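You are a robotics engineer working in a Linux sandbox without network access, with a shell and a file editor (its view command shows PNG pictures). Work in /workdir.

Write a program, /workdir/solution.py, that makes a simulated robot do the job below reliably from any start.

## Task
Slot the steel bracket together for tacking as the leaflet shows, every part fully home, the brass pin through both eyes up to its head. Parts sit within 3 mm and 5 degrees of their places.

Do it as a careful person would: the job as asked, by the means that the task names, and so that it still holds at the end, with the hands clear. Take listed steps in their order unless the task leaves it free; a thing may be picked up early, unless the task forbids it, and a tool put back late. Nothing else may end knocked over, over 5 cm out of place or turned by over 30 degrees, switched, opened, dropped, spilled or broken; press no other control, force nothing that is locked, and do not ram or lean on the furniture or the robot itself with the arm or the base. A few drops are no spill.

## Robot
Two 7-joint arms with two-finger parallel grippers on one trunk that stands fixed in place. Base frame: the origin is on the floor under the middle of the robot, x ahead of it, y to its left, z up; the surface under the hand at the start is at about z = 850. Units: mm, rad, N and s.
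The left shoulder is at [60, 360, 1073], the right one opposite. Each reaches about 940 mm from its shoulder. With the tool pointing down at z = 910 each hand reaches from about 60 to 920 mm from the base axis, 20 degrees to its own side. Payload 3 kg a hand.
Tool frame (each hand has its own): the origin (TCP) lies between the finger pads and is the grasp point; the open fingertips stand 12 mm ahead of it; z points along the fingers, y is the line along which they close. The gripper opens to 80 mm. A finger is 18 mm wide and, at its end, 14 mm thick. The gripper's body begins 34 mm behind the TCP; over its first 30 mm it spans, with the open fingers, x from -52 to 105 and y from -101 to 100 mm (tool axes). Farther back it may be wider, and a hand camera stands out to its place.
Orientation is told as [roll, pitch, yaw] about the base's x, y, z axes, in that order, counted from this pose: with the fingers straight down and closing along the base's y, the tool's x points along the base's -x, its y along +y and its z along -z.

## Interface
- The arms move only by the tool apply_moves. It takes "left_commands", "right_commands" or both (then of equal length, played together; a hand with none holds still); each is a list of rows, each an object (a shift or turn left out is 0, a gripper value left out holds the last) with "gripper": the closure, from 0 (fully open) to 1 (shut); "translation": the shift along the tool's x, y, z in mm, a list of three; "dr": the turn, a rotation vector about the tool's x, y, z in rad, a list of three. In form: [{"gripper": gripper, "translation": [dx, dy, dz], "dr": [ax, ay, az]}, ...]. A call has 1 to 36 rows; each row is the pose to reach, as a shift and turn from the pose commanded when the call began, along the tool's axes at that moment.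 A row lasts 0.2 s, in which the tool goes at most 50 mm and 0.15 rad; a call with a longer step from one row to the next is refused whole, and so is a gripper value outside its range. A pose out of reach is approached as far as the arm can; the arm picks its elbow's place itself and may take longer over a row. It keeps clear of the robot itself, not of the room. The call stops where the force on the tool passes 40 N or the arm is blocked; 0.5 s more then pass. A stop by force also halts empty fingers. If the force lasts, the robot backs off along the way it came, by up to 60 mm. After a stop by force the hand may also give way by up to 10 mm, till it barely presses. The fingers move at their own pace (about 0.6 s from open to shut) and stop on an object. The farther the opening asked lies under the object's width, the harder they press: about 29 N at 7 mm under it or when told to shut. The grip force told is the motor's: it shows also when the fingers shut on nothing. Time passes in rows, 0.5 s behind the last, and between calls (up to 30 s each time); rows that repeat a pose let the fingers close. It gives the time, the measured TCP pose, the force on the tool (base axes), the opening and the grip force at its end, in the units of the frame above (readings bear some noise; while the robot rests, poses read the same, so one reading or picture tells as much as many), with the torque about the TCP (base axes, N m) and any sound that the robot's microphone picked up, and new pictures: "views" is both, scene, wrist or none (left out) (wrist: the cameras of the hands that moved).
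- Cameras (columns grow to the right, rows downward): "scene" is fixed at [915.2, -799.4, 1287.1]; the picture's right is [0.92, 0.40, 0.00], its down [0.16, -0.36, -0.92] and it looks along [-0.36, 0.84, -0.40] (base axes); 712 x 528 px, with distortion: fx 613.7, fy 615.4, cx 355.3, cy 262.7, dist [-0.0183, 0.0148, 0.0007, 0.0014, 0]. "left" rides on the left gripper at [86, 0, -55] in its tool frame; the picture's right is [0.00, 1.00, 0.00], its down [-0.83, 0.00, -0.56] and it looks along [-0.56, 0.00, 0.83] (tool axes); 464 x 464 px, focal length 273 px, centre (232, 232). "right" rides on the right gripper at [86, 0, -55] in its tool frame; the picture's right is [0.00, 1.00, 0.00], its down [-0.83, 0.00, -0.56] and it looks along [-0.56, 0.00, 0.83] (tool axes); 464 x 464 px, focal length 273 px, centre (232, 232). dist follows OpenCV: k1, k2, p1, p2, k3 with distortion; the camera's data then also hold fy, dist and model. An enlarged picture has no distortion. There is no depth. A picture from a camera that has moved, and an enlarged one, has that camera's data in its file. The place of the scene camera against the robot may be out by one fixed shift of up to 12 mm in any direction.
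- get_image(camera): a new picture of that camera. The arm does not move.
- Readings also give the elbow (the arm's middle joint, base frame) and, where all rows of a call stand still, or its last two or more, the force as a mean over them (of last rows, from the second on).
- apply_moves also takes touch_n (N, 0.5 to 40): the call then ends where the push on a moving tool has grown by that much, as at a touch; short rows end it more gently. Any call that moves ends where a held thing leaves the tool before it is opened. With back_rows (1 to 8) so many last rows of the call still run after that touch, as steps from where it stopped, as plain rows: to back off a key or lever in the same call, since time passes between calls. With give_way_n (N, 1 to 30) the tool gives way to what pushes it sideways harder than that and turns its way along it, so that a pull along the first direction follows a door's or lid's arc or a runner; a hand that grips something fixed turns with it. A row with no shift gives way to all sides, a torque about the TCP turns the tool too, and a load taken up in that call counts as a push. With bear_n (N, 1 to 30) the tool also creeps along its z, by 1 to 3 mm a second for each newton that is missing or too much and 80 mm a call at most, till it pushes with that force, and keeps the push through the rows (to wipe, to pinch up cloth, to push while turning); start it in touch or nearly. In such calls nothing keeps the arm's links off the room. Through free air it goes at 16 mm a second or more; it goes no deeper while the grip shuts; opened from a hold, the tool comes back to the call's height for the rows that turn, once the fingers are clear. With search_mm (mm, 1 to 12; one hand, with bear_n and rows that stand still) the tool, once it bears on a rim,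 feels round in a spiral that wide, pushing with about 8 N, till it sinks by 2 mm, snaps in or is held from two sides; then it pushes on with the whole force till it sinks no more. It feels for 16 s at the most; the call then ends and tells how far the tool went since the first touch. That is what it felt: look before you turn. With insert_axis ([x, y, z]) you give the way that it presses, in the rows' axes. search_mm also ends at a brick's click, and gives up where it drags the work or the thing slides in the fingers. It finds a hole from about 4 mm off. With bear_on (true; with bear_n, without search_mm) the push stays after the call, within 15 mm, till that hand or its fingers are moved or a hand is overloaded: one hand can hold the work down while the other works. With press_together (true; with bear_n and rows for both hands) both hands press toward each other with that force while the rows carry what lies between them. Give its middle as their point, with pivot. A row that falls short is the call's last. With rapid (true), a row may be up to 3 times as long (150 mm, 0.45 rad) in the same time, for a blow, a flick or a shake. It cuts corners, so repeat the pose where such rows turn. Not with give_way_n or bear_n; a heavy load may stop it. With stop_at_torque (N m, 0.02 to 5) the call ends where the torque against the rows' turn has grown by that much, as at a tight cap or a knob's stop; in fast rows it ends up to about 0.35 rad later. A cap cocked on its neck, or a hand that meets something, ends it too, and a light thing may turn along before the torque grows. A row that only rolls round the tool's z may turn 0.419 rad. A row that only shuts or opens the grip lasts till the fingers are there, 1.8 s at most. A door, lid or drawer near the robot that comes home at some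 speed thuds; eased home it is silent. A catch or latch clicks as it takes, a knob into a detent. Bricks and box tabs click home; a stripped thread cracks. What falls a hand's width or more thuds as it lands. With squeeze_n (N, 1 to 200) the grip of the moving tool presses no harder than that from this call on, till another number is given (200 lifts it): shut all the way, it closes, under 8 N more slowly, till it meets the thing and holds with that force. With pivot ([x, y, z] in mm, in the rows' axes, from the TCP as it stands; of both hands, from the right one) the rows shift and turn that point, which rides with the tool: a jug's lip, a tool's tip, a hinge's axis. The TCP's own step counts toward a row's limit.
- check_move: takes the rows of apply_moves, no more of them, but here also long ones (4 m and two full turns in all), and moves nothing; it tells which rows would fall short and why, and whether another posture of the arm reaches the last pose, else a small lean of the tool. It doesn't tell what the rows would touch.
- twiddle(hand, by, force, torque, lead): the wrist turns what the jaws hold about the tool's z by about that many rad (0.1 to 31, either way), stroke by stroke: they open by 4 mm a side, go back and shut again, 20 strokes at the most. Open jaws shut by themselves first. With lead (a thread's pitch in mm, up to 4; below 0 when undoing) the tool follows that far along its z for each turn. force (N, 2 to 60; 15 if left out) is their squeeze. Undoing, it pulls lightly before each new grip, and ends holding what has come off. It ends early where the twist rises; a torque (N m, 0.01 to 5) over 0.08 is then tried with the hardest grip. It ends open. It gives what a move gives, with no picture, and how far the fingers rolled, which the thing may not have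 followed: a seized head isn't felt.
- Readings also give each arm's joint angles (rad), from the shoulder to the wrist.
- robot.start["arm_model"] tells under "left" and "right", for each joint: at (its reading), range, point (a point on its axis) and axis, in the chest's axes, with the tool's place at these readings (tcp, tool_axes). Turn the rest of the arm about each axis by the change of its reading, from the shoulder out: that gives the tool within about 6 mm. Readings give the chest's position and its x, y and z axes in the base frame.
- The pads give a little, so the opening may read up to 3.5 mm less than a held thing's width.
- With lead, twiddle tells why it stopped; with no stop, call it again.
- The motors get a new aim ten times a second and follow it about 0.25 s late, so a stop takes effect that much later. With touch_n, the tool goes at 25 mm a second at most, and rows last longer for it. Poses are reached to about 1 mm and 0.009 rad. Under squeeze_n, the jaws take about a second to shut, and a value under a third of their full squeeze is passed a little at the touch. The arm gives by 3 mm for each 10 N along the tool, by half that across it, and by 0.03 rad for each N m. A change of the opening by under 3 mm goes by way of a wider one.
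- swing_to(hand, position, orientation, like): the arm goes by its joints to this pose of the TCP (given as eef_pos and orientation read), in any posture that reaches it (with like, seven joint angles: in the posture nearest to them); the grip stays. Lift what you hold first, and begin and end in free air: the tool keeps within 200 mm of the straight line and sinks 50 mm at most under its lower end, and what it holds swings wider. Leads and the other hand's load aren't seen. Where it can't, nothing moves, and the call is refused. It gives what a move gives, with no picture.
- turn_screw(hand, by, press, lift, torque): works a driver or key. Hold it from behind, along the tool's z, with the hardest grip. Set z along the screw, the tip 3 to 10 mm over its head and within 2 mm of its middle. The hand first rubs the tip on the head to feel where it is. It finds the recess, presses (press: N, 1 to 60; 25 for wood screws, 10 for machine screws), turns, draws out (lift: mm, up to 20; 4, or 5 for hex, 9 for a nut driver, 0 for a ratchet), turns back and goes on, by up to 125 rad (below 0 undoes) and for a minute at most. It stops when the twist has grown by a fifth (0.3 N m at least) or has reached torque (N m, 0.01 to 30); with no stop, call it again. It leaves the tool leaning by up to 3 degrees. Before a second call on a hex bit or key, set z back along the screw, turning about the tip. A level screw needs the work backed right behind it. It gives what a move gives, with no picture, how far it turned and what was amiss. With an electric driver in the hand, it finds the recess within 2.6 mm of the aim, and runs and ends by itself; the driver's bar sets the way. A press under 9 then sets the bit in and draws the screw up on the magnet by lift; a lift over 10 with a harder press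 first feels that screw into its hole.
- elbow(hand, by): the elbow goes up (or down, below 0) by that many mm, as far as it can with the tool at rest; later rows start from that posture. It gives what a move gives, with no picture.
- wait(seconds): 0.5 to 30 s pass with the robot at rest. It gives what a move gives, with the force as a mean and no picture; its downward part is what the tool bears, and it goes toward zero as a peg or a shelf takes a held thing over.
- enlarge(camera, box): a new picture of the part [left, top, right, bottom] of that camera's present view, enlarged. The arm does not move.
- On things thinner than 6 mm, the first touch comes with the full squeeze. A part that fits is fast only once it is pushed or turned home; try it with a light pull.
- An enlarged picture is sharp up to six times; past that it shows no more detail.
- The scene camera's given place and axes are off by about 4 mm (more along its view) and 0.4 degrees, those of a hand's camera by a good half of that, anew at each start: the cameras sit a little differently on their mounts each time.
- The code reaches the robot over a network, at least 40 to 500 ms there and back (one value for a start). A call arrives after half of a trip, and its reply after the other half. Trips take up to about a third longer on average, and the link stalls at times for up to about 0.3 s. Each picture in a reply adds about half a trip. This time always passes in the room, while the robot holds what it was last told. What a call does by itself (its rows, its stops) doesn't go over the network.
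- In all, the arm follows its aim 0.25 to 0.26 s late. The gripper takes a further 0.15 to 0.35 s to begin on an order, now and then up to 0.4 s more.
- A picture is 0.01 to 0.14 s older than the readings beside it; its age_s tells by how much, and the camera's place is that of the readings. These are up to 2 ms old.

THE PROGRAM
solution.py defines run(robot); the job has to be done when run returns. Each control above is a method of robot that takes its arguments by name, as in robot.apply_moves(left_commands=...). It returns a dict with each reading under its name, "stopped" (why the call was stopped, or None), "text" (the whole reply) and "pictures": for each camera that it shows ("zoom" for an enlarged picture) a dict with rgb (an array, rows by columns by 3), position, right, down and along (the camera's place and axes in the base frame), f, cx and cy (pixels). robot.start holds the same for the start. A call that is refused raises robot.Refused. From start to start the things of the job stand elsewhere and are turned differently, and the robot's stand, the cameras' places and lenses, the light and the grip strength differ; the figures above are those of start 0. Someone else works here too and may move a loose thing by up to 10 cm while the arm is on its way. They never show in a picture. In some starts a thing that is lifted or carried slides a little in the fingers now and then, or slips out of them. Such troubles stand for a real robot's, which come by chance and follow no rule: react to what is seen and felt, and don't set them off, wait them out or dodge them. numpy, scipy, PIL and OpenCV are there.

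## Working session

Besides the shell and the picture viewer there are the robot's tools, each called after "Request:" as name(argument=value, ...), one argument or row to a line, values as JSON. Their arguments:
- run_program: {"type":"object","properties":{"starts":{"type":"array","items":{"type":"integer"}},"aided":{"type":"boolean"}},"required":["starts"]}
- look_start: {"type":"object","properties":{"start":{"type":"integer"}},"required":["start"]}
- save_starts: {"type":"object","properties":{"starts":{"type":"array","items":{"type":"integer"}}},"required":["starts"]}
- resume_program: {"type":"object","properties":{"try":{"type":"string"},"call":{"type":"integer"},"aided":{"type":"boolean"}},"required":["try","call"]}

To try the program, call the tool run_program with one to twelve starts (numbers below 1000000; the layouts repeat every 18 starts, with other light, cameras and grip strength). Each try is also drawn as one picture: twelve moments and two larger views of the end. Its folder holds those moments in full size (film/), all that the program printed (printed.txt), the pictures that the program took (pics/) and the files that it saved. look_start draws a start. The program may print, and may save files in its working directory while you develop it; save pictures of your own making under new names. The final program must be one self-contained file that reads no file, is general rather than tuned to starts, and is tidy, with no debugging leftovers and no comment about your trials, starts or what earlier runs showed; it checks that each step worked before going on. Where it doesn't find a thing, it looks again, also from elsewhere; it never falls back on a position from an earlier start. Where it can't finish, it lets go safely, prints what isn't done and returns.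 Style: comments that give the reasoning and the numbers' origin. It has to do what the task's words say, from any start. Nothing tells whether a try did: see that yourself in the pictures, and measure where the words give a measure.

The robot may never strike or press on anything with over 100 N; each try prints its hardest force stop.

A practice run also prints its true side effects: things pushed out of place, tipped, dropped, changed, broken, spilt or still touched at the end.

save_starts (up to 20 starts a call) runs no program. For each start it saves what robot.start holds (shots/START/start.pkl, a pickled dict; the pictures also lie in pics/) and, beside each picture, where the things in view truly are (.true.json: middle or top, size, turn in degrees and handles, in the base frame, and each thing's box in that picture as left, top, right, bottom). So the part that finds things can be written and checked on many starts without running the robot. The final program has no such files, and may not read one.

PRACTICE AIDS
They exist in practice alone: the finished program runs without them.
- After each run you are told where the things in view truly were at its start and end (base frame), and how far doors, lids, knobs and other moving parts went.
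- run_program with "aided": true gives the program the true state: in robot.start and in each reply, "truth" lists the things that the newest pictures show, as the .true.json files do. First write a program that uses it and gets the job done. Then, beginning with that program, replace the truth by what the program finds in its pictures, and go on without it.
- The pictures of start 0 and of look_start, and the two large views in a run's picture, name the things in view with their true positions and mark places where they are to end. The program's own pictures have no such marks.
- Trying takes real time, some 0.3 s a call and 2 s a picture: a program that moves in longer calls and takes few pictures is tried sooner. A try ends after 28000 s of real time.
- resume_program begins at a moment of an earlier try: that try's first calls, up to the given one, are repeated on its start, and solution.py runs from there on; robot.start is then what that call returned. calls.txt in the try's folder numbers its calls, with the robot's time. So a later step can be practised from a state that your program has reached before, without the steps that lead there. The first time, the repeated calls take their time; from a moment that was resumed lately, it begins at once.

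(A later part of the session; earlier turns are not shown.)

```bash
cd /workdir/dev; cat p5_arm.py p6_plan.py
```

```text
# ---------------------------------------------------------------------------
# The arms.
# ---------------------------------------------------------------------------
DOWN = np.diag([-1.0, 1.0, -1.0, 1.0])     # the tool at orientation [0, 0, 0]
FULL_GAP = 80.0
TIP = 12.0              # fingertips ahead of the TCP
LENS = shift(85.6, 0, -54.7) @ turn(y=-0.597) @ turn(z=PI / 2)     # the camera on the hand, nominally
STRETCH = 692.0         # shoulder to wrist: check_move finds the arm stretched at 695


def tool_down(x, y, z, yaw, lean=(0.0, 0.0)):
    """A tool pose. lean: the way that the fingers point off the vertical, its length in rad."""
    return shift(x, y, z) @ turn(lean[1], -lean[0]) @ turn(z=yaw) @ DOWN


@functools.lru_cache(maxsize=None)
def fingers(gap):
    """Both fingers in the tool frame: the pad, and the shank that slants outward behind it."""
    side = [(0, TIP), (0, -7), (9, -22), (9, -35), (26, -35), (26, -22), (14.5, -7), (14.5, TIP)]
    outline = np.array(side, float) + [gap / 2, 0]
    frame = np.array([[0, 0, 1, 0], [1, 0, 0, 0], [0, 1, 0, 0], [0, 0, 0, 1.0]])
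    return [Prism(outline, -9, 9, frame=half @ frame, step=4.0) for half in HALF_TURNS]


# The rest of the hand, from the task's figures and side views: the body, the
# box on its back, the camera on its stalk, and the round flange.
HAND = [
    Prism([(19, -34), (-19, -34), (-27, -75), (-32, -130), (32, -130), (27, -75)], -101, 101,
          frame=turn(x=PI / 2), step=8.0),
    block(26, 36, -82, -45, x=-40, step=8.0),
    Prism([(96, -50), (73, -67), (28, -88), (28, -100), (85, -87), (109, -70)], -14, 14,
          frame=turn(x=PI / 2), step=8.0),
    Prism(circle(110, n=12), -200, -105, step=25.0)]


class Trouble(Exception):
    """A step did not work; the message says how."""


class Arm:
    def __init__(self, robot, side):
        self.robot, self.side = robot, side
        start = robot.start
        self.shoulder = np.array(start["chest position"]) + (
            np.array(start["arm_model"][side]["point"][0]) @ np.array(start["chest axes"]))
        # The last joint's range is lopsided; this is its middle, as a turn from the arm's plane.
        self.mid_twist = 0.78 if side == "right" else -0.78
        self.mount = np.eye(4)
        self.calibrated = False
        self.part = None        # the thing in the fingers
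        self.grip = None        # its pose in the tool frame
        self.width = None       # and its width between the pads
        self.bias = np.zeros(3)
        self._read(start)
        self.aim = self.pose    # rows count from the commanded pose, so it is kept here
        self._align(Picture(start["pictures"][side], self.mount), 1.0)

    def _read(self, reply):
        def get(name):
            return reply[f"{self.side}_{name}"]
        self.pose = shift(*(get("eef_pos") + self.bias))
        self.pose[:3, :3] = Rotation.from_euler("xyz", get("orientation")).as_matrix()
        self.pose = self.pose @ DOWN
        self.force = np.array(reply.get(f"{self.side}_mean force", get("wrist_force")), float)
        self.gap = float(get("finger_gap"))
        if self.part:
            self.part.T = self.pose @ self.grip

    def _align(self, picture, share):
        """The pose reading is about 1 mm out against the camera's place, which is the finer of the two."""
        tool = picture.given @ inv(LENS)
        change = share * (tool[:3, 3] - self.pose[:3, 3])
        self.bias, self.aim, self.pose = self.bias + change, shift(*change) @ self.aim, tool
        if self.part:
            self.part.T = self.pose @ self.grip

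    # -- reach ---------------------------------------------------------------
    def posture(self, T):
        """Wrist point, forearm direction, mm of stretch to spare, rad of twist to spare.

        Lengths are those of arm_model: upper arm 327, forearm 393, the wrist
        point 207 behind the TCP and 88 to the side. The elbow is taken to be up.
        """
        z = T[:3, 2]
        behind = T[:3, 3] - 207 * z
        wrist = behind - 88 * unit((behind - self.shoulder) * [1, 1, 0])
        for _ in range(2):
            span = norm(wrist - self.shoulder)
            out = (wrist - self.shoulder) / span
            bend = np.arccos(np.clip((393 ** 2 + span ** 2 - 327 ** 2) / (2 * 393 * span), -1, 1))
            forearm = np.cos(bend + 0.21) * out - np.sin(bend + 0.21) * unit(UP - out[2] * out)
            link = unit(forearm - (forearm @ z) * z)
            wrist = behind - 88 * link
        twist = np.arctan2(-link @ T[:3, 1], -link @ T[:3, 0])
        span = norm(wrist - self.shoulder)
        # Near the robot's own trunk, or with the tool in line with the forearm, it moves badly.
        cramped = min(span - 280, 600 * (0.96 - forearm @ z))
        return wrist, forearm, min(STRETCH - span, cramped), 2.65 - abs(wrap(twist - self.mid_twist))

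    def reaches(self, *poses):
        return all(min(self.posture(T)[2:]) >= 0 for T in poses)

    def bearing(self, point):
        """The angle of the level direction from the shoulder to the point."""
        return np.arctan2(point[1] - self.shoulder[1], point[0] - self.shoulder[0])

    def distance(self, points):
        return norm(np.asarray(points)[..., :2] - self.shoulder[:2], axis=-1)

    def drawn_in(self, T):
        """The pose, moved toward the shoulder as far as the arm's length asks."""
        for _ in range(3):
            wrist = self.posture(T)[0]
            excess = norm(wrist - self.shoulder) - STRETCH
            if excess <= 0:
                break
            T = shift(*-(excess + 1) * level(self.bearing(wrist))) @ T
        return T

    def coordinates(self, T):
        """Position, yaw and lean, with the yaw counted so that it never crosses the joint's stop."""
        z = T[:3, 2]
        lean = unit(z[:2]) * np.arccos(np.clip(-z[2], -1, 1))
        yaw = heading(inv(turn(lean[1], -lean[0])) @ T @ DOWN)
        middle = self.bearing(T[:3, 3] - 207 * z) + self.mid_twist
        return np.r_[T[:3, 3], middle + wrap(yaw - middle), lean]

    # -- moving --------------------------------------------------------------
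    def play(self, poses, gap=None, pressing=False, **options):
        """One call through these poses. Returns why it was stopped, or None."""
        rows = []
        for T in poses:
            twist = to_twist(inv(self.aim) @ T)
            rows.append({"translation": twist[:3].tolist(), "dr": twist[3:].tolist()})
        if gap is not None:
            rows[0]["gripper"] = float(np.clip(1 - gap / FULL_GAP, 0, 1))
        try:
            reply = self.robot.apply_moves(**{f"{self.side}_commands": rows}, **options)
        except self.robot.Refused as refusal:
            return f"refused: {refusal}"
        self._read(reply)
        self.reply = reply
        # The motors' aim moves in steps of 1 mm and 0.009 rad. Small differences are those
        # steps and are averaged; after a stop or a large difference the reading is the aim,
        # unless the arm is being made to give.
        error = to_twist(inv(poses[-1]) @ self.pose)
        share = np.full(6, 0.25)
        if pressing and not reply["stopped"]:
            share[:] = 0
        elif norm(error[3:]) > 0.015:
            share[:] = 1
        elif reply["stopped"] or "bear_n" in options or norm(error[:3]) > 2:
            share[:3] = 1
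        self.aim = poses[-1] @ from_twist(share * error)
        return reply["stopped"]

    def path(self, waypoints, step):
        """Poses through the waypoints, with a gentle start and end to each leg."""
        poses, here = [], self.coordinates(self.aim)
        for T in waypoints:
            there = self.coordinates(T)
            d = there - here
            length = max(norm(d[:3]) / step, norm(d[3:]) / 0.13)
            count = int(np.ceil(length + 1)) if length > 0.5 else 1
            speeds = np.ones(count)
            speeds[[0, -1]] = 0.5
            for s in np.cumsum(speeds) / speeds.sum():
                c = here + s * d
                poses.append(tool_down(*c[:4], c[4:]))
            here = there
        return poses

    def move(self, *waypoints, step=40.0, rest=0, gap=None, **options):
        """Moves through the waypoints; `rest` more rows let the arm settle."""
        poses = self.path(waypoints, step)
        poses = [self.drawn_in(T) if step > 30 else T for T in poses[:-1]] + poses[-1:] * (1 + rest)
        for k in range(0, len(poses), 36):
            stopped = self.play(poses[k:k + 36], gap, **options)
            if stopped and "left the tool" in stopped and not self.part:    # late news of a load already missed
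                stopped = self.play(poses[k:k + 36], gap, **options)
            if stopped:
                return stopped
            if norm(self.pose[:3, 3] - poses[k:k + 36][-1][:3, 3]) > 15:
                return "the arm fell short"
        return None

    def set_gap(self, gap):
        self.play([self.aim], gap)

    def hold(self, part, plan):
        """Notes that the jaws have shut on the part as planned; they square it up to themselves."""
        x, _, z, _, pitch, _ = to_twist(inv(self.pose) @ part.T @ inv(plan.grip))
        self.part, self.width, self.grip = part, plan.width, shift(x, 0, z) @ turn(y=pitch) @ plan.grip

    # -- looking -------------------------------------------------------------
    def view(self, T):
        """What the camera would show with the tool at T."""
        whole = self.robot.start["pictures"][self.side]
        blockers = [(fingers(round(self.gap)) + HAND[:1], T)]
        if self.part:
            blockers.append((self.part.shape, T @ self.grip))
        return View(T @ LENS, whole["f"], np.shape(whole["rgb"])[1::-1], self.mount, blockers)

    def picture(self, points=None):
        """A new picture; with points, enlarged as far as keeps them all in it."""
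        view, box = self.view(self.pose), None
        if points is not None:
            size = view.size.min()
            uv = np.clip(view.project(points), 0, size)
            side = int(np.clip(np.ptp(uv, axis=0).max() + 24, size / 6, size))
            corner = np.clip((uv.min(0) + uv.max(0) - side) / 2, 0, size - side).astype(int)
            if side < 0.9 * size:
                box = [int(v) for v in (*corner, *(corner + side))]
        if box:
            data = self.robot.enlarge(camera=self.side, box=box)["pictures"]["zoom"]
        else:
            data = self.robot.get_image(camera=self.side)["pictures"][self.side]
        picture = Picture(data, self.mount)
        self._align(picture, 0.5)
        picture.blockers = self.view(self.pose).blockers[:1]
        return picture

    def facing(self, point, distance, yaw, lean):
        """The tool pose that has the point in the middle of the picture."""
        R = tool_down(0, 0, 0, yaw, lean)
        return shift(*(point - apply(R @ LENS, [0, 0, distance]))) @ R


# ---------------------------------------------------------------------------
# Planning: which arm takes a part, and how.
# ---------------------------------------------------------------------------
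ROOMY = 20.0        # more room than this is not measured


@functools.lru_cache(maxsize=None)
def hand_points(gap):
    return np.vstack([prism.edges[:, :3] for prism in fingers(gap) + HAND])


class Room:
    """Tells how near the hand and the wrist come to these things and to the table."""

    def __init__(self, things, table=True):
        self.floor = TABLE_Z if table else -np.inf
        self.solids = [(prism, thing.T, apply(thing.T, prism.edges[:, :3]))
                       for thing in things for prism in thing.shape]
        self.low = np.reshape([edges.min(0) for _, _, edges in self.solids], (-1, 3))
        self.high = np.reshape([edges.max(0) for _, _, edges in self.solids], (-1, 3))
        self.known = {}

    def __call__(self, arm, T, gap):
        wrist, forearm = arm.posture(T)[:2]
        # The wrist and the forearm are taken as balls of 62 mm radius.
        balls = np.vstack([wrist - np.outer([0, 60, 120, 180], forearm), apply(T, [0, 0, -207])])
        pieces = [(apply(T, piece.edges[:, :3]), 0, piece) for piece in fingers(round(gap)) + HAND]
        room = ROOMY
        for points, radius, piece in pieces + [(balls, 62, None)]:
            columns = points.T.copy()
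            low, high = columns.min(1) - radius, columns.max(1) + radius
            room = min(room, low[2] - self.floor)
            for k in np.flatnonzero(((self.low < high + room) & (self.high > low - room)).all(1)):
                prism, pose, edges = self.solids[k]
                room = min(room, prism.distance(pose, points, room + radius).min() - radius)
                if piece:
                    room = min(room, piece.distance(T, edges, room).min())
        return room

    def blinds(self, arm, T):
        """Whether something stands between the hand's camera and its TCP."""
        eye = (T @ LENS)[:3, 3]
        return any(prism.hides(pose, eye, T[None, :3, 3])[0]
                   for (prism, pose, _), top in zip(self.solids, self.high[:, 2]) if top > T[2, 3])

    def strain(self, arm, T, gap):
        """The cost of going straight down to this tool pose; infinite if it cannot be done."""
        key = (arm.side, gap, (np.round(T, 2) + 0.0).tobytes())
            stretch, twist = np.min([arm.posture(raised(T, h))[2:] for h in (0, 80)], axis=0)
            spare = self(arm, T, gap) if min(stretch, twist) >= 0 else 0
            if spare > 1:
                spare = min(spare, *(self(arm, raised(T, h), gap) for h in (15, 35, 60)))
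            self.known[key] = np.inf if spare <= 1 else (
                12 * max(0, 1 / spare - 1 / 7) + 0.1 * max(0, 20 - stretch) + 6 * max(0, 0.3 - twist)
                + 20 * self.blinds(arm, T))


# A hold: the TCP's place in the part's frame with y along the jaws' closing line, the width
# between the pads, a cost that ranks the holds of one kind, and by how many degrees the hand
# may swing about the closing line.
Hold = collections.namedtuple("Hold", "frame width cost swing", defaults=[175])
HOLDS = {
    # The pads end 12 mm under the TCP and are flat up to 7 mm above it.
    "web": [Hold(shift(z=39), SHEET, 0)],
    "rib": [Hold(shift(z=38), SHEET, 0)],
    # No finger fits between a gusset and the webs, so it is held beyond their ends.
    "gusset": [Hold(flat(7, 0, 23, yaw), SHEET, 0) for yaw in (0, PI)],
    "lug": [Hold(shift(z=35), SHEET, 0)],
    # Off its middle, so that the fingertips pass between two ribs; higher if it lies on the table.
    "deck": [Hold(shift(x, 0, z), 56, z - 7) for x in (-15, 15) for z in (7, 13.5)],
    # A leaning hand needs a higher hold; those beside the axis suit a boss on its side or its head.
    "boss": [Hold(shift(z=14), 24, 0), Hold(shift(z=17.5), 24, 3)]
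    + [Hold(shift(x, 0, z), 24, 6) for x in (-5, 5) for z in (10.5, -3)],
    # By the head, best with the point toward the camera.
    "pin": [Hold(flat(-12, 0, z, yaw), 20, cost + 2 * z) for yaw, cost in ((PI, 0), (0, 35)) for z in (2, 4.5)],
}
PIN_BY_ITS_ENDS = [Hold(flat(13.5, 0, z, yaw), 67, z - 5) for z in (5, 7.5) for yaw in (-PI / 2, PI / 2)]
BOSS_BY_ITS_ENDS = [Hold(shift(z=3) @ turn(x=side * PI / 2) @ shift(z=5), 21, 3) for side in (-1, 1)]


def by_edges(x, z, closing, width):
    """Holds on two edges of a lying sheet, closing along its z (0) or x (PI / 2). At a depth of
    10.5 the fingertips stay 1.5 mm above what it lies on."""
    return [Hold(shift(x, 0, z) @ turn(x=face * PI / 2) @ turn(z=closing + flip) @ shift(z=depth), width, depth, 0)
            for face in (-1, 1) for flip in (0, PI) for depth in (4, 10.5, 11.5)]


def by_faces(*points):
    return [Hold(flat(x, 0, z, yaw), SHEET, 2 * k) for k, (x, z) in enumerate(points) for yaw in (0, PI)]


# A sheet that has fallen is taken as it lies or stands, and passed on to be held along its top.
FALLEN_HOLDS = {
    "web": by_edges(0, 25, 0, 50) + by_edges(TAB_X, 25, 0, 65) + by_edges(-TAB_X, 25, 0, 65)
    + by_faces((46, 36), (30, 10)),
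    "rib": by_edges(0, 25, 0, 50) + by_edges(6, 25, 0, 50) + by_edges(-6, 25, 0, 50) + by_faces((36, 12), (0, 12)),
    "gusset": by_edges(1, 9, PI / 2, 40) + by_faces((4, 16), (-6, 4), (-8, 28)),
    "lug": by_edges(0, 11, PI / 2, 40) + by_faces((0, 30), (0, 6)),
    "deck": HOLDS["deck"],
}
TOP_HOLDS = {"web": by_faces((20, 40), (32, 40), (44, 40)), "rib": by_faces((14, 40), (22, 36), (32, 24)),
             "gusset": by_faces((-2, 28), (-8, 35)), "lug": by_faces((0, 35), (0, 39))}
Plan = collections.namedtuple("Plan", "cost arm turned grip width goal")
Solid = collections.namedtuple("Solid", "shape T")
STEEPEST = 0.9      # at a greater lean the hand's back would be on the table
APART = 3.0


def opening(width):
    """The gap for going down round a part: 8 mm to spare on each side."""
    return min(width + 16, FULL_GAP)


def lean_of(T):
    return np.arccos(np.clip(-T[2, 2], -1, 1))


def takes(thing, holds):
    """The ways to hold the thing, the best first: cost, its pose, the tool's pose in its frame, width."""
    found = []
    for hold, symmetry in itertools.product(holds, SYMMETRIES[thing.kind]):
        turned = thing.T @ symmetry
        for pitch in np.radians(np.arange(-hold.swing, hold.swing + 1, 5)):
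            tool = hold.frame @ turn(y=pitch) @ DOWN
            T = turned @ tool
            if lean_of(T) < STEEPEST and abs(T[2, 1]) < 0.13:     # the jaws stay level
                found.append((hold.cost + 15 * lean_of(T), turned, tool, hold.width))
    return sorted(found, key=lambda take: take[0])


def plan_transfer(arms, thing, goals, obstacles, holds=None):
    """The easiest way to bring the thing to one of the goals (poses), or None."""
    room, best = Room(obstacles), Plan(np.inf, *[None] * 5)
    for base, turned, tool, width in takes(thing, holds or HOLDS[thing.kind]):
        if base >= best.cost:
            break
        for arm in arms:
            take = turned @ tool
            cost = base + 0.5 * (not arm.calibrated) + room.strain(arm, take, opening(width))
            for goal in goals if cost < best.cost else []:
                put = goal @ tool
                if lean_of(put) < STEEPEST:
                    total = cost + 5 * lean_of(put) + 0.5 * abs(arm.coordinates(put)[3] - arm.coordinates(take)[3])
                    if total < best.cost:
                        total += room.strain(arm, put, width + 10)
                    if total < best.cost:
                        best = Plan(total, arm, turned, inv(tool), width, goal)
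    return best if best.arm else None


def meeting(giver, giving, taking, spot, yaw):
    """The part's pose at which two tools (given in its frame) form a V over the spot, each on its own side."""
    across, down = unit(giving[:3, 2] - taking[:3, 2]), unit(giving[:3, 2] + taking[:3, 2])
    onward = level(yaw - np.sign(giver.shoulder[1]) * PI / 2)
    R = np.eye(4)
    R[:3, :3] = np.c_[onward, -UP, np.cross(onward, -UP)] @ np.c_[across, down, np.cross(across, down)].T
    return shift(*spot) @ R @ shift(*-giving[:3, 3])


def plan_lifts(arms, thing, room):
    """The ways to get hold of a fallen part, the easiest first."""
    plans = [Plan(base + room.strain(arm, turned @ tool, opening(width)), arm, turned, inv(tool), width, None)
             for base, turned, tool, width in takes(thing, FALLEN_HOLDS[thing.kind])[:60] for arm in arms]
    return sorted((plan for plan in plans if plan.cost < np.inf), key=lambda plan: plan.cost)


def plan_handover(arms, thing, goals, obstacles, spot):
    """How one hand takes a fallen sheet and passes it to the other over the spot, which brings it
    upright to one of the goals: a Plan for each hand, or None."""
    room = Room(obstacles)
    seconds = takes(Thing(thing.kind, np.eye(4)), TOP_HOLDS[thing.kind])
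    for first in plan_lifts(arms, thing, room)[:12]:
        giver, giving = first.arm, inv(first.grip)
        taker = next(arm for arm in arms if arm is not giver)
        for (cost, turned, tool, width), yaw in itertools.product(seconds, (0, 0.5, -0.5)):
            taking = turned @ tool
            # Each hand leans by half the angle between them.
            if not np.cos(2 * STEEPEST) < giving[:3, 2] @ taking[:3, 2] < 0.7:
                continue
            T = meeting(giver, giving, taking, spot, yaw)
            poses = [[T @ pose @ shift(z=-back) for back in (0, 25, 90)] for pose in (giving, taking)]
            if not (giver.reaches(*poses[0]) and taker.reaches(*poses[1])):
                continue
            other = Room([Solid(fingers(opening(first.width)) + fingers(first.width) + HAND, poses[0][0])])
            if (all(other(taker, pose, opening(width)) > APART for pose in poses[1])
                    and min(room(giver, poses[0][0], first.width), room(taker, poses[1][0], width)) >= ROOMY):
                strain, goal = min(((room.strain(taker, goal @ tool, width + 10), goal) for goal in goals),
                                   key=lambda option: option[0])
                if strain < np.inf:
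                    return first._replace(goal=T), Plan(cost + strain, taker, T @ turned, inv(tool), width, goal)
    return None


# ---------------------------------------------------------------------------
# The plate is often too far off for upright hands. It is too wide to grip, so it
# is slid: both fingertips rake it by an edge, or one hooks into a hole and tows it.
# On the table a point is a complex number, and a stance is a pair of them: a middle
# and a unit turn.
# ---------------------------------------------------------------------------
EASY_REACH = 750.0      # from the shoulder; an upright hand gets to 765 at carrying height


def point_of(v):
    return v[0] + 1j * v[1]


def stance_of(T):
    return np.array([point_of(T[:2, 3]), np.exp(1j * heading(T))])


def pose_of(stance, z):
    return flat(stance[0].real, stance[0].imag, z, np.angle(stance[1]))


def placed(stances, points):
    """Where these points of a body lie, in each of its stances."""
    return stances[..., :1] + stances[..., 1:] * np.asarray(points)


def outside(stances, points, half=(100, 65)):
    """How far the points lie outside a rectangle (the plate) in these stances."""
    local = (points - stances[..., 0]) / stances[..., 1]
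    x, y = np.abs(local.real) - half[0], np.abs(local.imag) - half[1]
    return np.hypot(np.maximum(x, 0), np.maximum(y, 0)) + np.minimum(np.maximum(x, y), 0)


PLATE_RIM = np.concatenate([np.linspace(point_of(a), point_of(b), 6, endpoint=False) for a, b in zip(
    rectangle(200, 130), np.roll(rectangle(200, 130), -1, 0))])


# The legs: the point that is drawn and its way, both in the plate's frame, and 1 for a hook.
# A rake keeps the plate straight within a quarter radian of the edge's normal. A hook creeps
# out over some 200 mm, and would jackknife the plate if it pushed.
LEGS = np.array(
    [(edge, -edge / abs(edge) * length * np.exp(1j * off), 0)
     for edge in (100, -100, 65j, -65j) for length in (40, 90, 150) for off in (-0.25, 0, 0.25)]
    + [(hole, hole / abs(hole) * length * np.exp(1j * off), 1)
       for hole in (point_of(HOLE), -point_of(HOLE)) for length in (50, 100) for off in np.arange(-6, 7) * 0.3])


def towed(stances, legs, steps=6):
    """The plate's stances along a leg. Hooked, it trails like a cart on a shaft of 165 mm, as measured."""
    spin, track = stances[..., 1], []
    points, ways, hooks = legs[..., 0], legs[..., 1] * spin, legs[..., 2].real
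    start = stances[..., 0] + spin * points
    for k in range(1, steps + 1):
        spin = spin * np.exp(1j * hooks * (ways / steps / (spin * points) * np.abs(points)).imag / 165)
        track.append(np.stack([start + ways * k / steps - spin * points, spin], -1))
    return np.stack(track, -2)


def towing_pose(plate, leg, off, lean, flip, roll):
    """The open hand's pose at the start of a leg, for the plate at this pose.

    It leans against the way; off turns it from there, flip puts its camera on the upper side.
    """
    point, way, hooks = leg
    against = np.angle(-way if hooks else point) + off
    R = tool_down(0, 0, 0, against + flip, lean * level(against)) @ turn(x=roll)
    corners = apply(R, [[x, y, TIP] for x in (-9, 9) for y in (-47.25, 47.25)])
    lowest = corners[corners[:, 2] < corners[:, 2].min() + 0.1].mean(0)
    # A hook's tip slants, so it starts 2 mm short of the hole's middle; a rake starts 8 mm behind the edge.
    aside = -2 * level(against) if hooks else 8 * level(against) + (2.8 - SLAB) * UP
    return plate @ shift(point.real, point.imag) @ shift(*(aside - lowest)) @ R
```

```bash
cd /workdir/dev; cat p1_geom.py p2_models.py; cat rec.py aid.py inj.py cfg.py ed.py
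```

```text
import collections
import copy
import functools
import itertools

import cv2
import numpy as np
from scipy.optimize import least_squares
from scipy.spatial.transform import Rotation

# ---------------------------------------------------------------------------
# Poses: 4 x 4 matrices, mm and rad.
# ---------------------------------------------------------------------------
PI = np.pi
UP = np.array([0.0, 0.0, 1.0])
inv = np.linalg.inv
norm = np.linalg.norm


def unit(v):
    return np.asarray(v, float) / max(norm(v), 1e-9)


def wrap(angle, period=2 * PI):
    return (angle + period / 2) % period - period / 2


def shift(x=0.0, y=0.0, z=0.0):
    T = np.eye(4)
    T[:3, 3] = x, y, z
    return T


def turn(x=0.0, y=0.0, z=0.0):
    """The pose that turns by this rotation vector."""
    T = np.eye(4)
    T[:3, :3] = cv2.Rodrigues(np.array([x, y, z], float))[0]
    return T


def flat(x, y, z, yaw=0.0):
    return shift(x, y, z) @ turn(z=yaw)


def from_twist(v):
    T = turn(*v[3:])
    T[:3, 3] = v[:3]
    return T


def to_twist(T):
    return np.r_[T[:3, 3], Rotation.from_matrix(T[:3, :3]).as_rotvec()]


def apply(T, points):
    return np.asarray(points, float) @ T[:3, :3].T + T[:3, 3]


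def heading(T):
    return np.arctan2(T[1, 0], T[0, 0])


def level(angle):
    return np.array([np.cos(angle), np.sin(angle), 0.0])


def widened(points, margin):
    """The corners of the points' box, grown by the margin."""
    return np.array(list(itertools.product(*zip(points.min(0) - margin, points.max(0) + margin))))


def raised(T, height):
    return shift(z=height) @ T


# ---------------------------------------------------------------------------
# Solids. Everything is built from prisms, which serve both to predict the
# edges in a picture and to measure the room that the hand has.
# ---------------------------------------------------------------------------
def rectangle(w, h, x=0.0, y=0.0):
    return np.array([[-w, -h], [w, -h], [w, h], [-w, h]]) / 2 + [x, y]


def circle(diameter, x=0.0, y=0.0, n=24):
    a = np.arange(n) * 2 * PI / n
    # The polygon straddles the circle, so that it is not too small on average.
    return np.c_[np.cos(a), np.sin(a)] * diameter / 2 * (1 + (PI / n) ** 2 / 3) + [x, y]


def mirrored(half):
    """A whole outline from its right half, listed from the bottom up."""
    half = np.array(half, float)
    return np.vstack([half, half[::-1] * [-1, 1]])


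class Prism:
    """An anticlockwise outline with holes, drawn out along z of its own frame.

    ends: which ends (-1 low, 1 high) show as edges; step, across: the spacing of edge points.
    """

    def __init__(self, outline, low, high, holes=(), frame=None, step=2.5, across=None, ends=(-1, 1)):
        self.low, self.high, self.ends = low, high, ends
        rings = [np.array(outline, float)] + [np.array(h, float)[::-1] for h in holes]
        self.a = np.vstack(rings)
        self.b = np.vstack([np.roll(r, -1, 0) for r in rings])
        corner, other = np.r_[self.a.min(0), low], np.r_[self.a.max(0), high]
        self.middle, self.half = (corner + other) / 2, (other - corner) / 2
        self.frame, self.edges = np.eye(4), self._edge_samples(rings, step, across or step)
        if frame is not None:
            self._move(frame)

    def _edge_samples(self, rings, step, across):
        """Rows of point, tangent, the two faces' normals and 1 for a real crease."""
        rows = []
        for ring in rings:
            sides = np.roll(ring, -1, 0) - ring
            tangents = np.c_[sides / norm(sides, axis=1)[:, None], np.zeros(len(ring))]
            normals = np.cross(tangents, UP)
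            for i, (corner, side) in enumerate(zip(ring, sides)):
                count = max(1, round(norm(side) / step))
                for s in (np.arange(count) + 0.5) / count:
                    for end in self.ends:
                        z = self.high if end > 0 else self.low
                        rows.append([*(corner + s * side), z, *tangents[i], *(end * UP), *normals[i], 1])
                count = max(1, round((self.high - self.low) / across))
                crease = normals[i] @ normals[i - 1] < 0.85
                for s in (np.arange(count) + 0.5) / count:
                    z = self.low + s * (self.high - self.low)
                    rows.append([*corner, z, *UP, *normals[i - 1], *normals[i], crease])
        return np.array(rows)

    def _move(self, T):
        self.frame, self.edges = T @ self.frame, self.edges.copy()
        for k in (0, 3, 6, 9):
            self.edges[:, k:k + 3] = self.edges[:, k:k + 3] @ T[:3, :3].T
        self.edges[:, :3] += T[:3, 3]
        return self

    def moved(self, T):
        return copy.copy(self)._move(T)

    def _inside(self, xy):
        a, b, y = self.a, self.b, xy[:, 1:]
        across = a[:, 0] + (y - a[:, 1]) * (b[:, 0] - a[:, 0]) / (b[:, 1] - a[:, 1] + 1e-12)
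        return (((a[:, 1] > y) != (b[:, 1] > y)) & (xy[:, :1] < across)).sum(1) % 2 == 1

    def hides(self, T, eye, points):
        """Which points lie behind this prism (its body at T) as seen from the eye."""
        back = inv(T @ self.frame)
        eye = apply(back, eye)
        ray = apply(back, points) - eye + 1e-9
        t0, t1 = (self.middle - self.half - eye) / ray, (self.middle + self.half - eye) / ray
        enter = np.maximum(np.minimum(t0, t1).max(1), 0)
        leave = np.minimum(np.maximum(t0, t1).min(1), 1)
        hidden = enter < leave
        k = np.flatnonzero(hidden)
        if len(k):
            # Within the bounding box the ray is a segment in the outline's plane.
            p = eye[:2] + ray[k, :2] * enter[k, None]
            d = ray[k, :2] * (leave - enter)[k, None]
            e, w = self.b - self.a, self.a - p[:, None]
            den = d[:, :1] * e[:, 1] - d[:, 1:] * e[:, 0] + 1e-12
            s = (w[..., 0] * e[:, 1] - w[..., 1] * e[:, 0]) / den
            u = (w[..., 0] * d[:, 1:] - w[..., 1] * d[:, :1]) / den
            crosses = ((s > 0) & (s < 1) & (u >= 0) & (u <= 1)).any(1)
            hidden[k] = crosses | self._inside(p + d / 2)
        return hidden

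    def distance(self, T, points, limit):
        """Signed distances of points from this prism, exact where under the limit."""
        p = apply(inv(T @ self.frame), points)
        outside = np.abs(p - self.middle) - self.half
        result = np.maximum(np.maximum(outside[:, 0], outside[:, 1]), outside[:, 2])
        k = np.flatnonzero(result < limit)
        if len(k):
            e, w = self.b - self.a, p[k, None, :2] - self.a
            s = np.clip((w * e).sum(2) / (e * e).sum(1), 0, 1)
            d = np.sqrt(((w - s[..., None] * e) ** 2).sum(2).min(1))
            d = np.where(self._inside(p[k, :2]), -d, d)
            h = outside[k, 2]
            result[k] = np.where((d > 0) & (h > 0), np.hypot(d, h), np.maximum(d, h))
        return result


def joined(bodies):
    """One shape of several bodies (a shape and its pose), in the frame of the first."""
    back = inv(bodies[0][1])
    return [prism.moved(back @ T) for shape, T in bodies for prism in shape]


def block(sx, sy, low, high, x=0.0, y=0.0, step=2.5):
    return Prism(rectangle(sx, sy, x, y), low, high, step=step)


# ---------------------------------------------------------------------------
# The kit. Sizes are in mm, measured in enlarged pictures of the parts; the
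# places are those of the leaflet's view from above. Each slot and hole is 1 mm
# larger than what goes into it.
# ---------------------------------------------------------------------------
TABLE_Z = 850.0
SHEET = 6.0     # webs, ribs, gussets and lugs
SLAB = 8.0      # foot plate and deck
TAB = 7.5       # how far tabs and the boss's spigot stand out
LEAD = 1.5      # chamfer on tabs and notches, in the sheet's plane only
HEIGHT = 50.0   # webs and ribs, without tabs
EYE = 24.0      # the lugs' eyes above the deck
PIN_HEAD = 20.0
RIB_X, WEB_Y, TAB_X, GUSSET_X, LUG_X = 44.0, 18.0, 22.0, 66.0, 16.0
HOLE = np.array([78.0, 42.0])


def tab(x, width, z, out):
    """Outline of a tab on the edge at z, pointing up (1) or down (-1), left to right."""
    left, right, end = x - width / 2, x + width / 2, z + out * TAB
    return [(left, z), (left, end - out * LEAD), (left + LEAD, end),
            (right - LEAD, end), (right, end - out * LEAD), (right, z)]


def notch(x, z, inward):
    """Outline of a halving notch, left to right."""
    left, right, end = x - 3.5, x + 3.5, z + inward * HEIGHT / 2
    return [(left - LEAD, z), (left, z + inward * LEAD), (left, end),
            (right, end), (right, z + inward * LEAD), (right + LEAD, z)]


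def sheet(outline, holes=()):
    """An upright part: x along it, y across it, z up from the edge that it stands on."""
    return [Prism(outline, -SHEET / 2, SHEET / 2, holes, turn(x=PI / 2), step=2.0, across=1.0)]


WEB_SLOTS = [rectangle(17, 7, sx * TAB_X, sy * WEB_Y) for sx in (-1, 1) for sy in (-1, 1)]
WEB_TOP = notch(0, HEIGHT, -1)[3:] + tab(TAB_X, 16, HEIGHT, 1) + notch(RIB_X, HEIGHT, -1)
LUG_TOP = [(20 * np.cos(a), EYE + 20 * np.sin(a)) for a in np.linspace(0, PI, 17)]
ALONG_X = turn(y=PI / 2)
SHAPES = {
    # z = 0 on its upper face
    "plate": [Prism(rectangle(200, 130), -SLAB, 0, WEB_SLOTS
                    + [rectangle(23, 7, s * GUSSET_X) for s in (-1, 1)]
                    + [circle(17, *s * HOLE) for s in (-1, 1)], step=3.0)],
    "web": sheet(mirrored(tab(TAB_X, 16, 0, -1) + [(60, 0), (60, HEIGHT)] + WEB_TOP[::-1])),
    "rib": sheet(mirrored(notch(WEB_Y, 0, 1) + [(52, 0), (52, 10), (28, HEIGHT)])),
    # x = 0 in the middle of its tab, the toe toward +x
    "gusset": sheet([(-19, 0)] + tab(0, 22, 0, -1) + [(21, 0), (21, 17.6), (-5, 44), (-19, 44)]),
    "lug": sheet([(-20, 0)] + tab(0, 20, 0, -1) + [(20, 0)] + LUG_TOP, [circle(13, 0, EYE)]),
    # z = 0 on its lower face
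    "deck": [Prism(rectangle(124, 56), 0, SLAB,
                   WEB_SLOTS + [rectangle(7, 21, s * LUG_X) for s in (-1, 1)])],
    # z = 0 at the shoulder, the spigot below
    "boss": [Prism(circle(24), 0, 13.5, [circle(11, n=16)]), Prism(circle(16, n=16), -TAB, 0)],
    # x = 0 at the shoulder, the shank along +x; its last 6 mm are a cone
    "pin": [Prism(circle(19.5), -19.4, 0, frame=ALONG_X, across=1.5),
            Prism(circle(11.6), 0, 41, frame=ALONG_X, across=1.5, ends=()),
            Prism(circle(7.5, n=12), 45, 47, frame=ALONG_X, step=1.0, ends=(1,))],
}

# The rack has z = 0 on its board. A row of long parts and a row of short ones
# stand between wooden rails, 45 mm apart.
BOARD = 12.0
RACK_HALF = (120.0, 170.0)
LONG_X, SHORT_X, FIRST_Y, PITCH = -45.0, 80.0, -145.0, 45.0
RACKED = (
    [("web", shift(LONG_X, FIRST_Y + PITCH * i, TAB)) for i in (0, 1)]
    + [("rib", shift(LONG_X, FIRST_Y + PITCH * i, 0)) for i in (2, 3, 4)]
    + [("gusset", shift(SHORT_X, FIRST_Y + PITCH * i, TAB)) for i in (0, 1)]
    + [("lug", shift(SHORT_X, FIRST_Y + PITCH * i, TAB)) for i in (2, 3)]
    + [("deck", shift(LONG_X, 105, 10)), ("pin", flat(86, 147, 10, PI))])
RAIL_LENGTH = {"web": 100, "rib": 90, "gusset": 36, "lug": 36}
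SHAPES["rack"] = (
    [block(2 * RACK_HALF[0], 2 * RACK_HALF[1], -BOARD, 0, step=5.0)]
    + [block(RAIL_LENGTH[kind], 5, 0, 12, T[0, 3], T[1, 3] + side * 6, step=5.0)
       for kind, T in RACKED if kind in RAIL_LENGTH for side in (-1, 1)]
    + [Prism(rectangle(32, 32, SHORT_X, y), 0, 8, [circle(18, SHORT_X, y)]) for y in (37, 93)])
# The leaflet is an A3 sheet that leans back by 27 degrees; its frame is in the middle of
# its foot line, with y toward its back.
LEAFLET_FACE = turn(x=PI / 2 - 0.47)
SHAPES["leaflet"] = [Prism(rectangle(420, 297, 0, 148.5), -2, 0, frame=LEAFLET_FACE, step=8.0)]
# The bare table, in the rack's frame: from its edges at this x and y to the leaflet, and to the
# bench's own clamp and work, which are up to 195 mm high. The hands keep out of there, and
# away from the monitor that hangs beyond the rack's far end.
EDGE_X, EDGE_Y, FIXTURES_X = -130.0, -450.0, 425.0
SHAPES["fixtures"] = [block(300, 330, -BOARD, 195 - BOARD, FIXTURES_X + 150, -15, step=15.0),
                      block(600, 100, 150, 560, step=30.0).moved(flat(-225, 585, 0, -0.35))]
SHAPES["kit"] = joined([(SHAPES["rack"], np.eye(4))] + [(SHAPES[kind], T) for kind, T in RACKED])

# The leaflet's steps: each kind of part with its seats in the plate's frame. The
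# bracket looks the same after half a turn, so the pin may go in from either end.
HALF_TURNS = [turn(), turn(z=PI)]
SEATS = {
    "web": [half @ shift(y=WEB_Y) for half in HALF_TURNS],
    "rib": [flat(x, 0, 0, PI / 2) for x in (0, RIB_X, -RIB_X)],
    "gusset": [half @ shift(GUSSET_X) for half in HALF_TURNS],
    "boss": [half @ shift(*HOLE) for half in HALF_TURNS],
    "deck": [shift(z=HEIGHT)],
    "lug": [flat(x, 0, HEIGHT + SLAB, PI / 2) for x in (LUG_X, -LUG_X)],
    "pin": [half @ shift(-LUG_X - SHEET / 2, 0, HEIGHT + SLAB + EYE) for half in HALF_TURNS],
}
COUNT = {"web": 2, "rib": 3, "gusset": 2, "boss": 2, "deck": 1, "lug": 2, "pin": 1}
# The turns after which a part fits its seat again.
SYMMETRIES = {kind: HALF_TURNS for kind in ("web", "rib", "deck", "lug")}
SYMMETRIES.update(gusset=[turn()], pin=[turn()], boss=[turn(z=k * PI / 12) for k in range(24)])


class Thing:
    def __init__(self, kind, T):
        self.kind, self.shape, self.T = kind, SHAPES[kind], T
        self.seat = None        # one of SEATS, once it is home
        self.origin = T         # where it was last taken from
        self.edges = np.vstack([prism.edges[:, :3] for prism in self.shape])

    @property
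    def body(self):
        return self.shape, self.T

    @property
    def points(self):
        return apply(self.T, self.edges)

    @property
    def middle(self):
        return apply(self.T, (self.edges.min(0) + self.edges.max(0)) / 2)

    @property
    def place(self):
        return self.T[:3, 3]


# ---- development only: records every picture
import pickle as _pk
LOG=[]; TAG=['']; JOB=[]; LAST=[None]; NOTES=[]
def _fmt(v):
    if isinstance(v,np.ndarray): return np.array2string(v,max_line_width=200,formatter={'float_kind':lambda x:('%.3f'%x if abs(x)<.1 else '%.1f'%x)})
    if isinstance(v,(float,np.floating)): return '%.2f'%v
    return str(v)
def note(*a):
    NOTES.append(f'[{len(LOG)-1}] '+' '.join(map(_fmt,a)))
class Proxy:
    def __init__(s,r): s._r=r
    def __getattr__(s,n):
        v=getattr(s._r,n)
        if not callable(v) or isinstance(v,type): return v
        def f(**k):
            LAST[0]=v(**k); return LAST[0]
        return f
CENTRE={'web':(0,0,25),'rib':(0,0,25),'gusset':(1,0,18.25),'lug':(0,0,18.25),'deck':(0,0,4),'boss':(0,0,3.25),'pin':(13.5,0,0),'plate':(0,0,-4)}
_old_picture=Arm.picture
def _picture(self,points=None):
    p=_old_picture(self,points)
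    g=p.given; p.index=len(LOG)
    tr=(LAST[0] or {}).get('truth'); tr=tr['things'] if isinstance(tr,dict) else tr
    LOG.append(dict(rgb=p.rgb,position=g[:3,3],right=g[:3,0],down=g[:3,1],along=g[:3,2],f=p.f,cx=p.centre[0],cy=p.centre[1],T=self.pose,gap=self.gap,cam=self.side,tag=TAG[0],mount=self.mount.copy(),bias=self.bias.copy(),keys=list(LAST[0] or ()),
        things=[(t.kind,t.T.copy(),t is self.part) for t in JOB[0].things()] if JOB else [],truth=tr,time=(LAST[0] or {}).get('time_s')))
    if tr and self.part:
        c=apply(self.part.T,CENTRE[self.part.kind]); ts=[t for t in tr if self.part.kind in t['name']]
        if ts:
            t=min(ts,key=lambda t:norm(c-t['centre'])); e=(np.array(t['centre'])-c)@self.pose[:3,:3]
            if norm(e[[0,2]])>1.5 or (t['tilt']>1 and self.part.kind!='pin'): note('   TRUE in tool frame',e,'tilt',t['tilt'])
    return p
Arm.picture=_picture
def save_log():
    open('notes.txt','w').write('\n'.join(NOTES)+'\n'); _pk.dump(LOG,open('log.pkl','wb'))
# ---- development only
_sweep=Job.sweep
def sweep(self,r):
    TAG[0]='survey'; p=_sweep(self,r); TAG[0]=''; return p
Job.sweep=sweep
def run(robot):
    import traceback,time
    t0=time.time(); job=Job(Proxy(robot)); JOB[:]=[job]
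    try: job.assemble()
    except Exception as e:
        note('FAILED',traceback.format_exc()[-700:]); print('FAILED',len(job.seated()),repr(e))
    else: print('done')
    try:
        tr=robot.get_image(camera='scene').get('truth'); tr=tr['things'] if isinstance(tr,dict) else tr
        if tr: print('tilts',[(t['name'].split()[-1],t['tilt']) for t in tr if 0<t.get('tilt',0)<89])
    except Exception as e: print(e)
    print([n[:70] for n in NOTES if ('SETBACK' in n and 'not where' not in n) or ('DROPPED' in n and 'None' not in n) or 'survey:' in n][:8], 'setbacks', sum('SETBACK' in n for n in NOTES))
    save_log(); print('real',round(time.time()-t0),'cpu',round(time.process_time()))
# ---- development only: injected drops
_pick=Job.pick; INJ=dict(n=0,rng=None,done=set()); SETBACKS=14
def pick(self,thing,plan):
    _pick(self,thing,plan); arm=plan.arm
    if INJ['rng'] is None: INJ['rng']=np.random.default_rng(int(abs(arm.robot.start['right_eef_pos'][0]*10+arm.robot.start['right_wrist_force'][0]*100))+SEED)
    rng=INJ['rng']
    if id(thing) in INJ['done'] or INJ['n']>=NDROP or plan.goal is None or rng.random()>PDROP.get(thing.kind,0) or (thing.kind,len(self.seated(thing.kind))) in INJ['done']: return
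    INJ['done']|={id(thing),(thing.kind,len(self.seated(thing.kind)))}; INJ['n']+=1
    if rng.random()<PCARRY:
        s=rng.uniform(.2,1); end=self.overhead(arm,plan.goal@inv(arm.grip)); a,b=arm.coordinates(arm.aim),arm.coordinates(end); c=a+s*(b-a); arm.move(tool_down(*c[:4],c[4:])); how='carry %.2f'%s
    else:
        d=rng.choice([-1,1])*rng.uniform(2,6); arm.move(arm.aim@shift(0,d,0)); how='rack %.1f'%d
    if arm.gap>arm.width-4: arm.set_gap(min(80,arm.width+6)); arm.set_gap(0)
    note('INJECT',thing.kind,how); self.expect(arm,None)
Job.pick=pick
_examine=Job.examine
def examine(self,part):
    _examine(self,part)
    ts=[t for t in LOG[-1]['truth'] or [] if part.kind in t['name']]; known=[apply(p.T,CENTRE[p.kind]) for p in self.parts if p is not part]
    ts=[t for t in ts if min(norm(k-t['centre']) for k in known)>5]; c=apply(part.T,CENTRE[part.kind])
    if ts: t=min(ts,key=lambda t:norm(c-t['centre'])); note('   TRUTH',part in self.parts,'err',c-t['centre'],'h%.0f t%d'%(t['centre'][2]-850,t['tilt']),'mine t%.0f'%np.degrees(np.arccos(np.clip(part.T[2,2],-1,1))))
Job.examine=examine
_survey=Job.survey
def survey(self,*a):
    if LOG and LOG[-1]['time'] and LOG[-1]['time']>TMAX: raise RuntimeError('time')
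    return _survey(self,*a)
Job.survey=survey
_install=Job.install
def install(self,kind):
    if LOG[-1]['time'] and LOG[-1]['time']>TMAX or kind==STOPAT: raise RuntimeError('stop')
    return _install(self,kind)
Job.install=install
SEED=0; NDROP=4; PDROP=dict(web=.5,rib=.5,gusset=.7); PCARRY=.25; TMAX=1500; STOPAT='boss'
def sub(f,a,b):
    s=open(f).read(); assert s.count(a)==1,(f,a[:60],s.count(a)); open(f,'w').write(s.replace(a,b))
def between(f,a,b,new):
    s=open(f).read(); assert s.count(a)==1,(f,a,s.count(a)); i=s.index(a); j=s.index(b,i+1); open(f,'w').write(s[:i]+new+s[j:])
```

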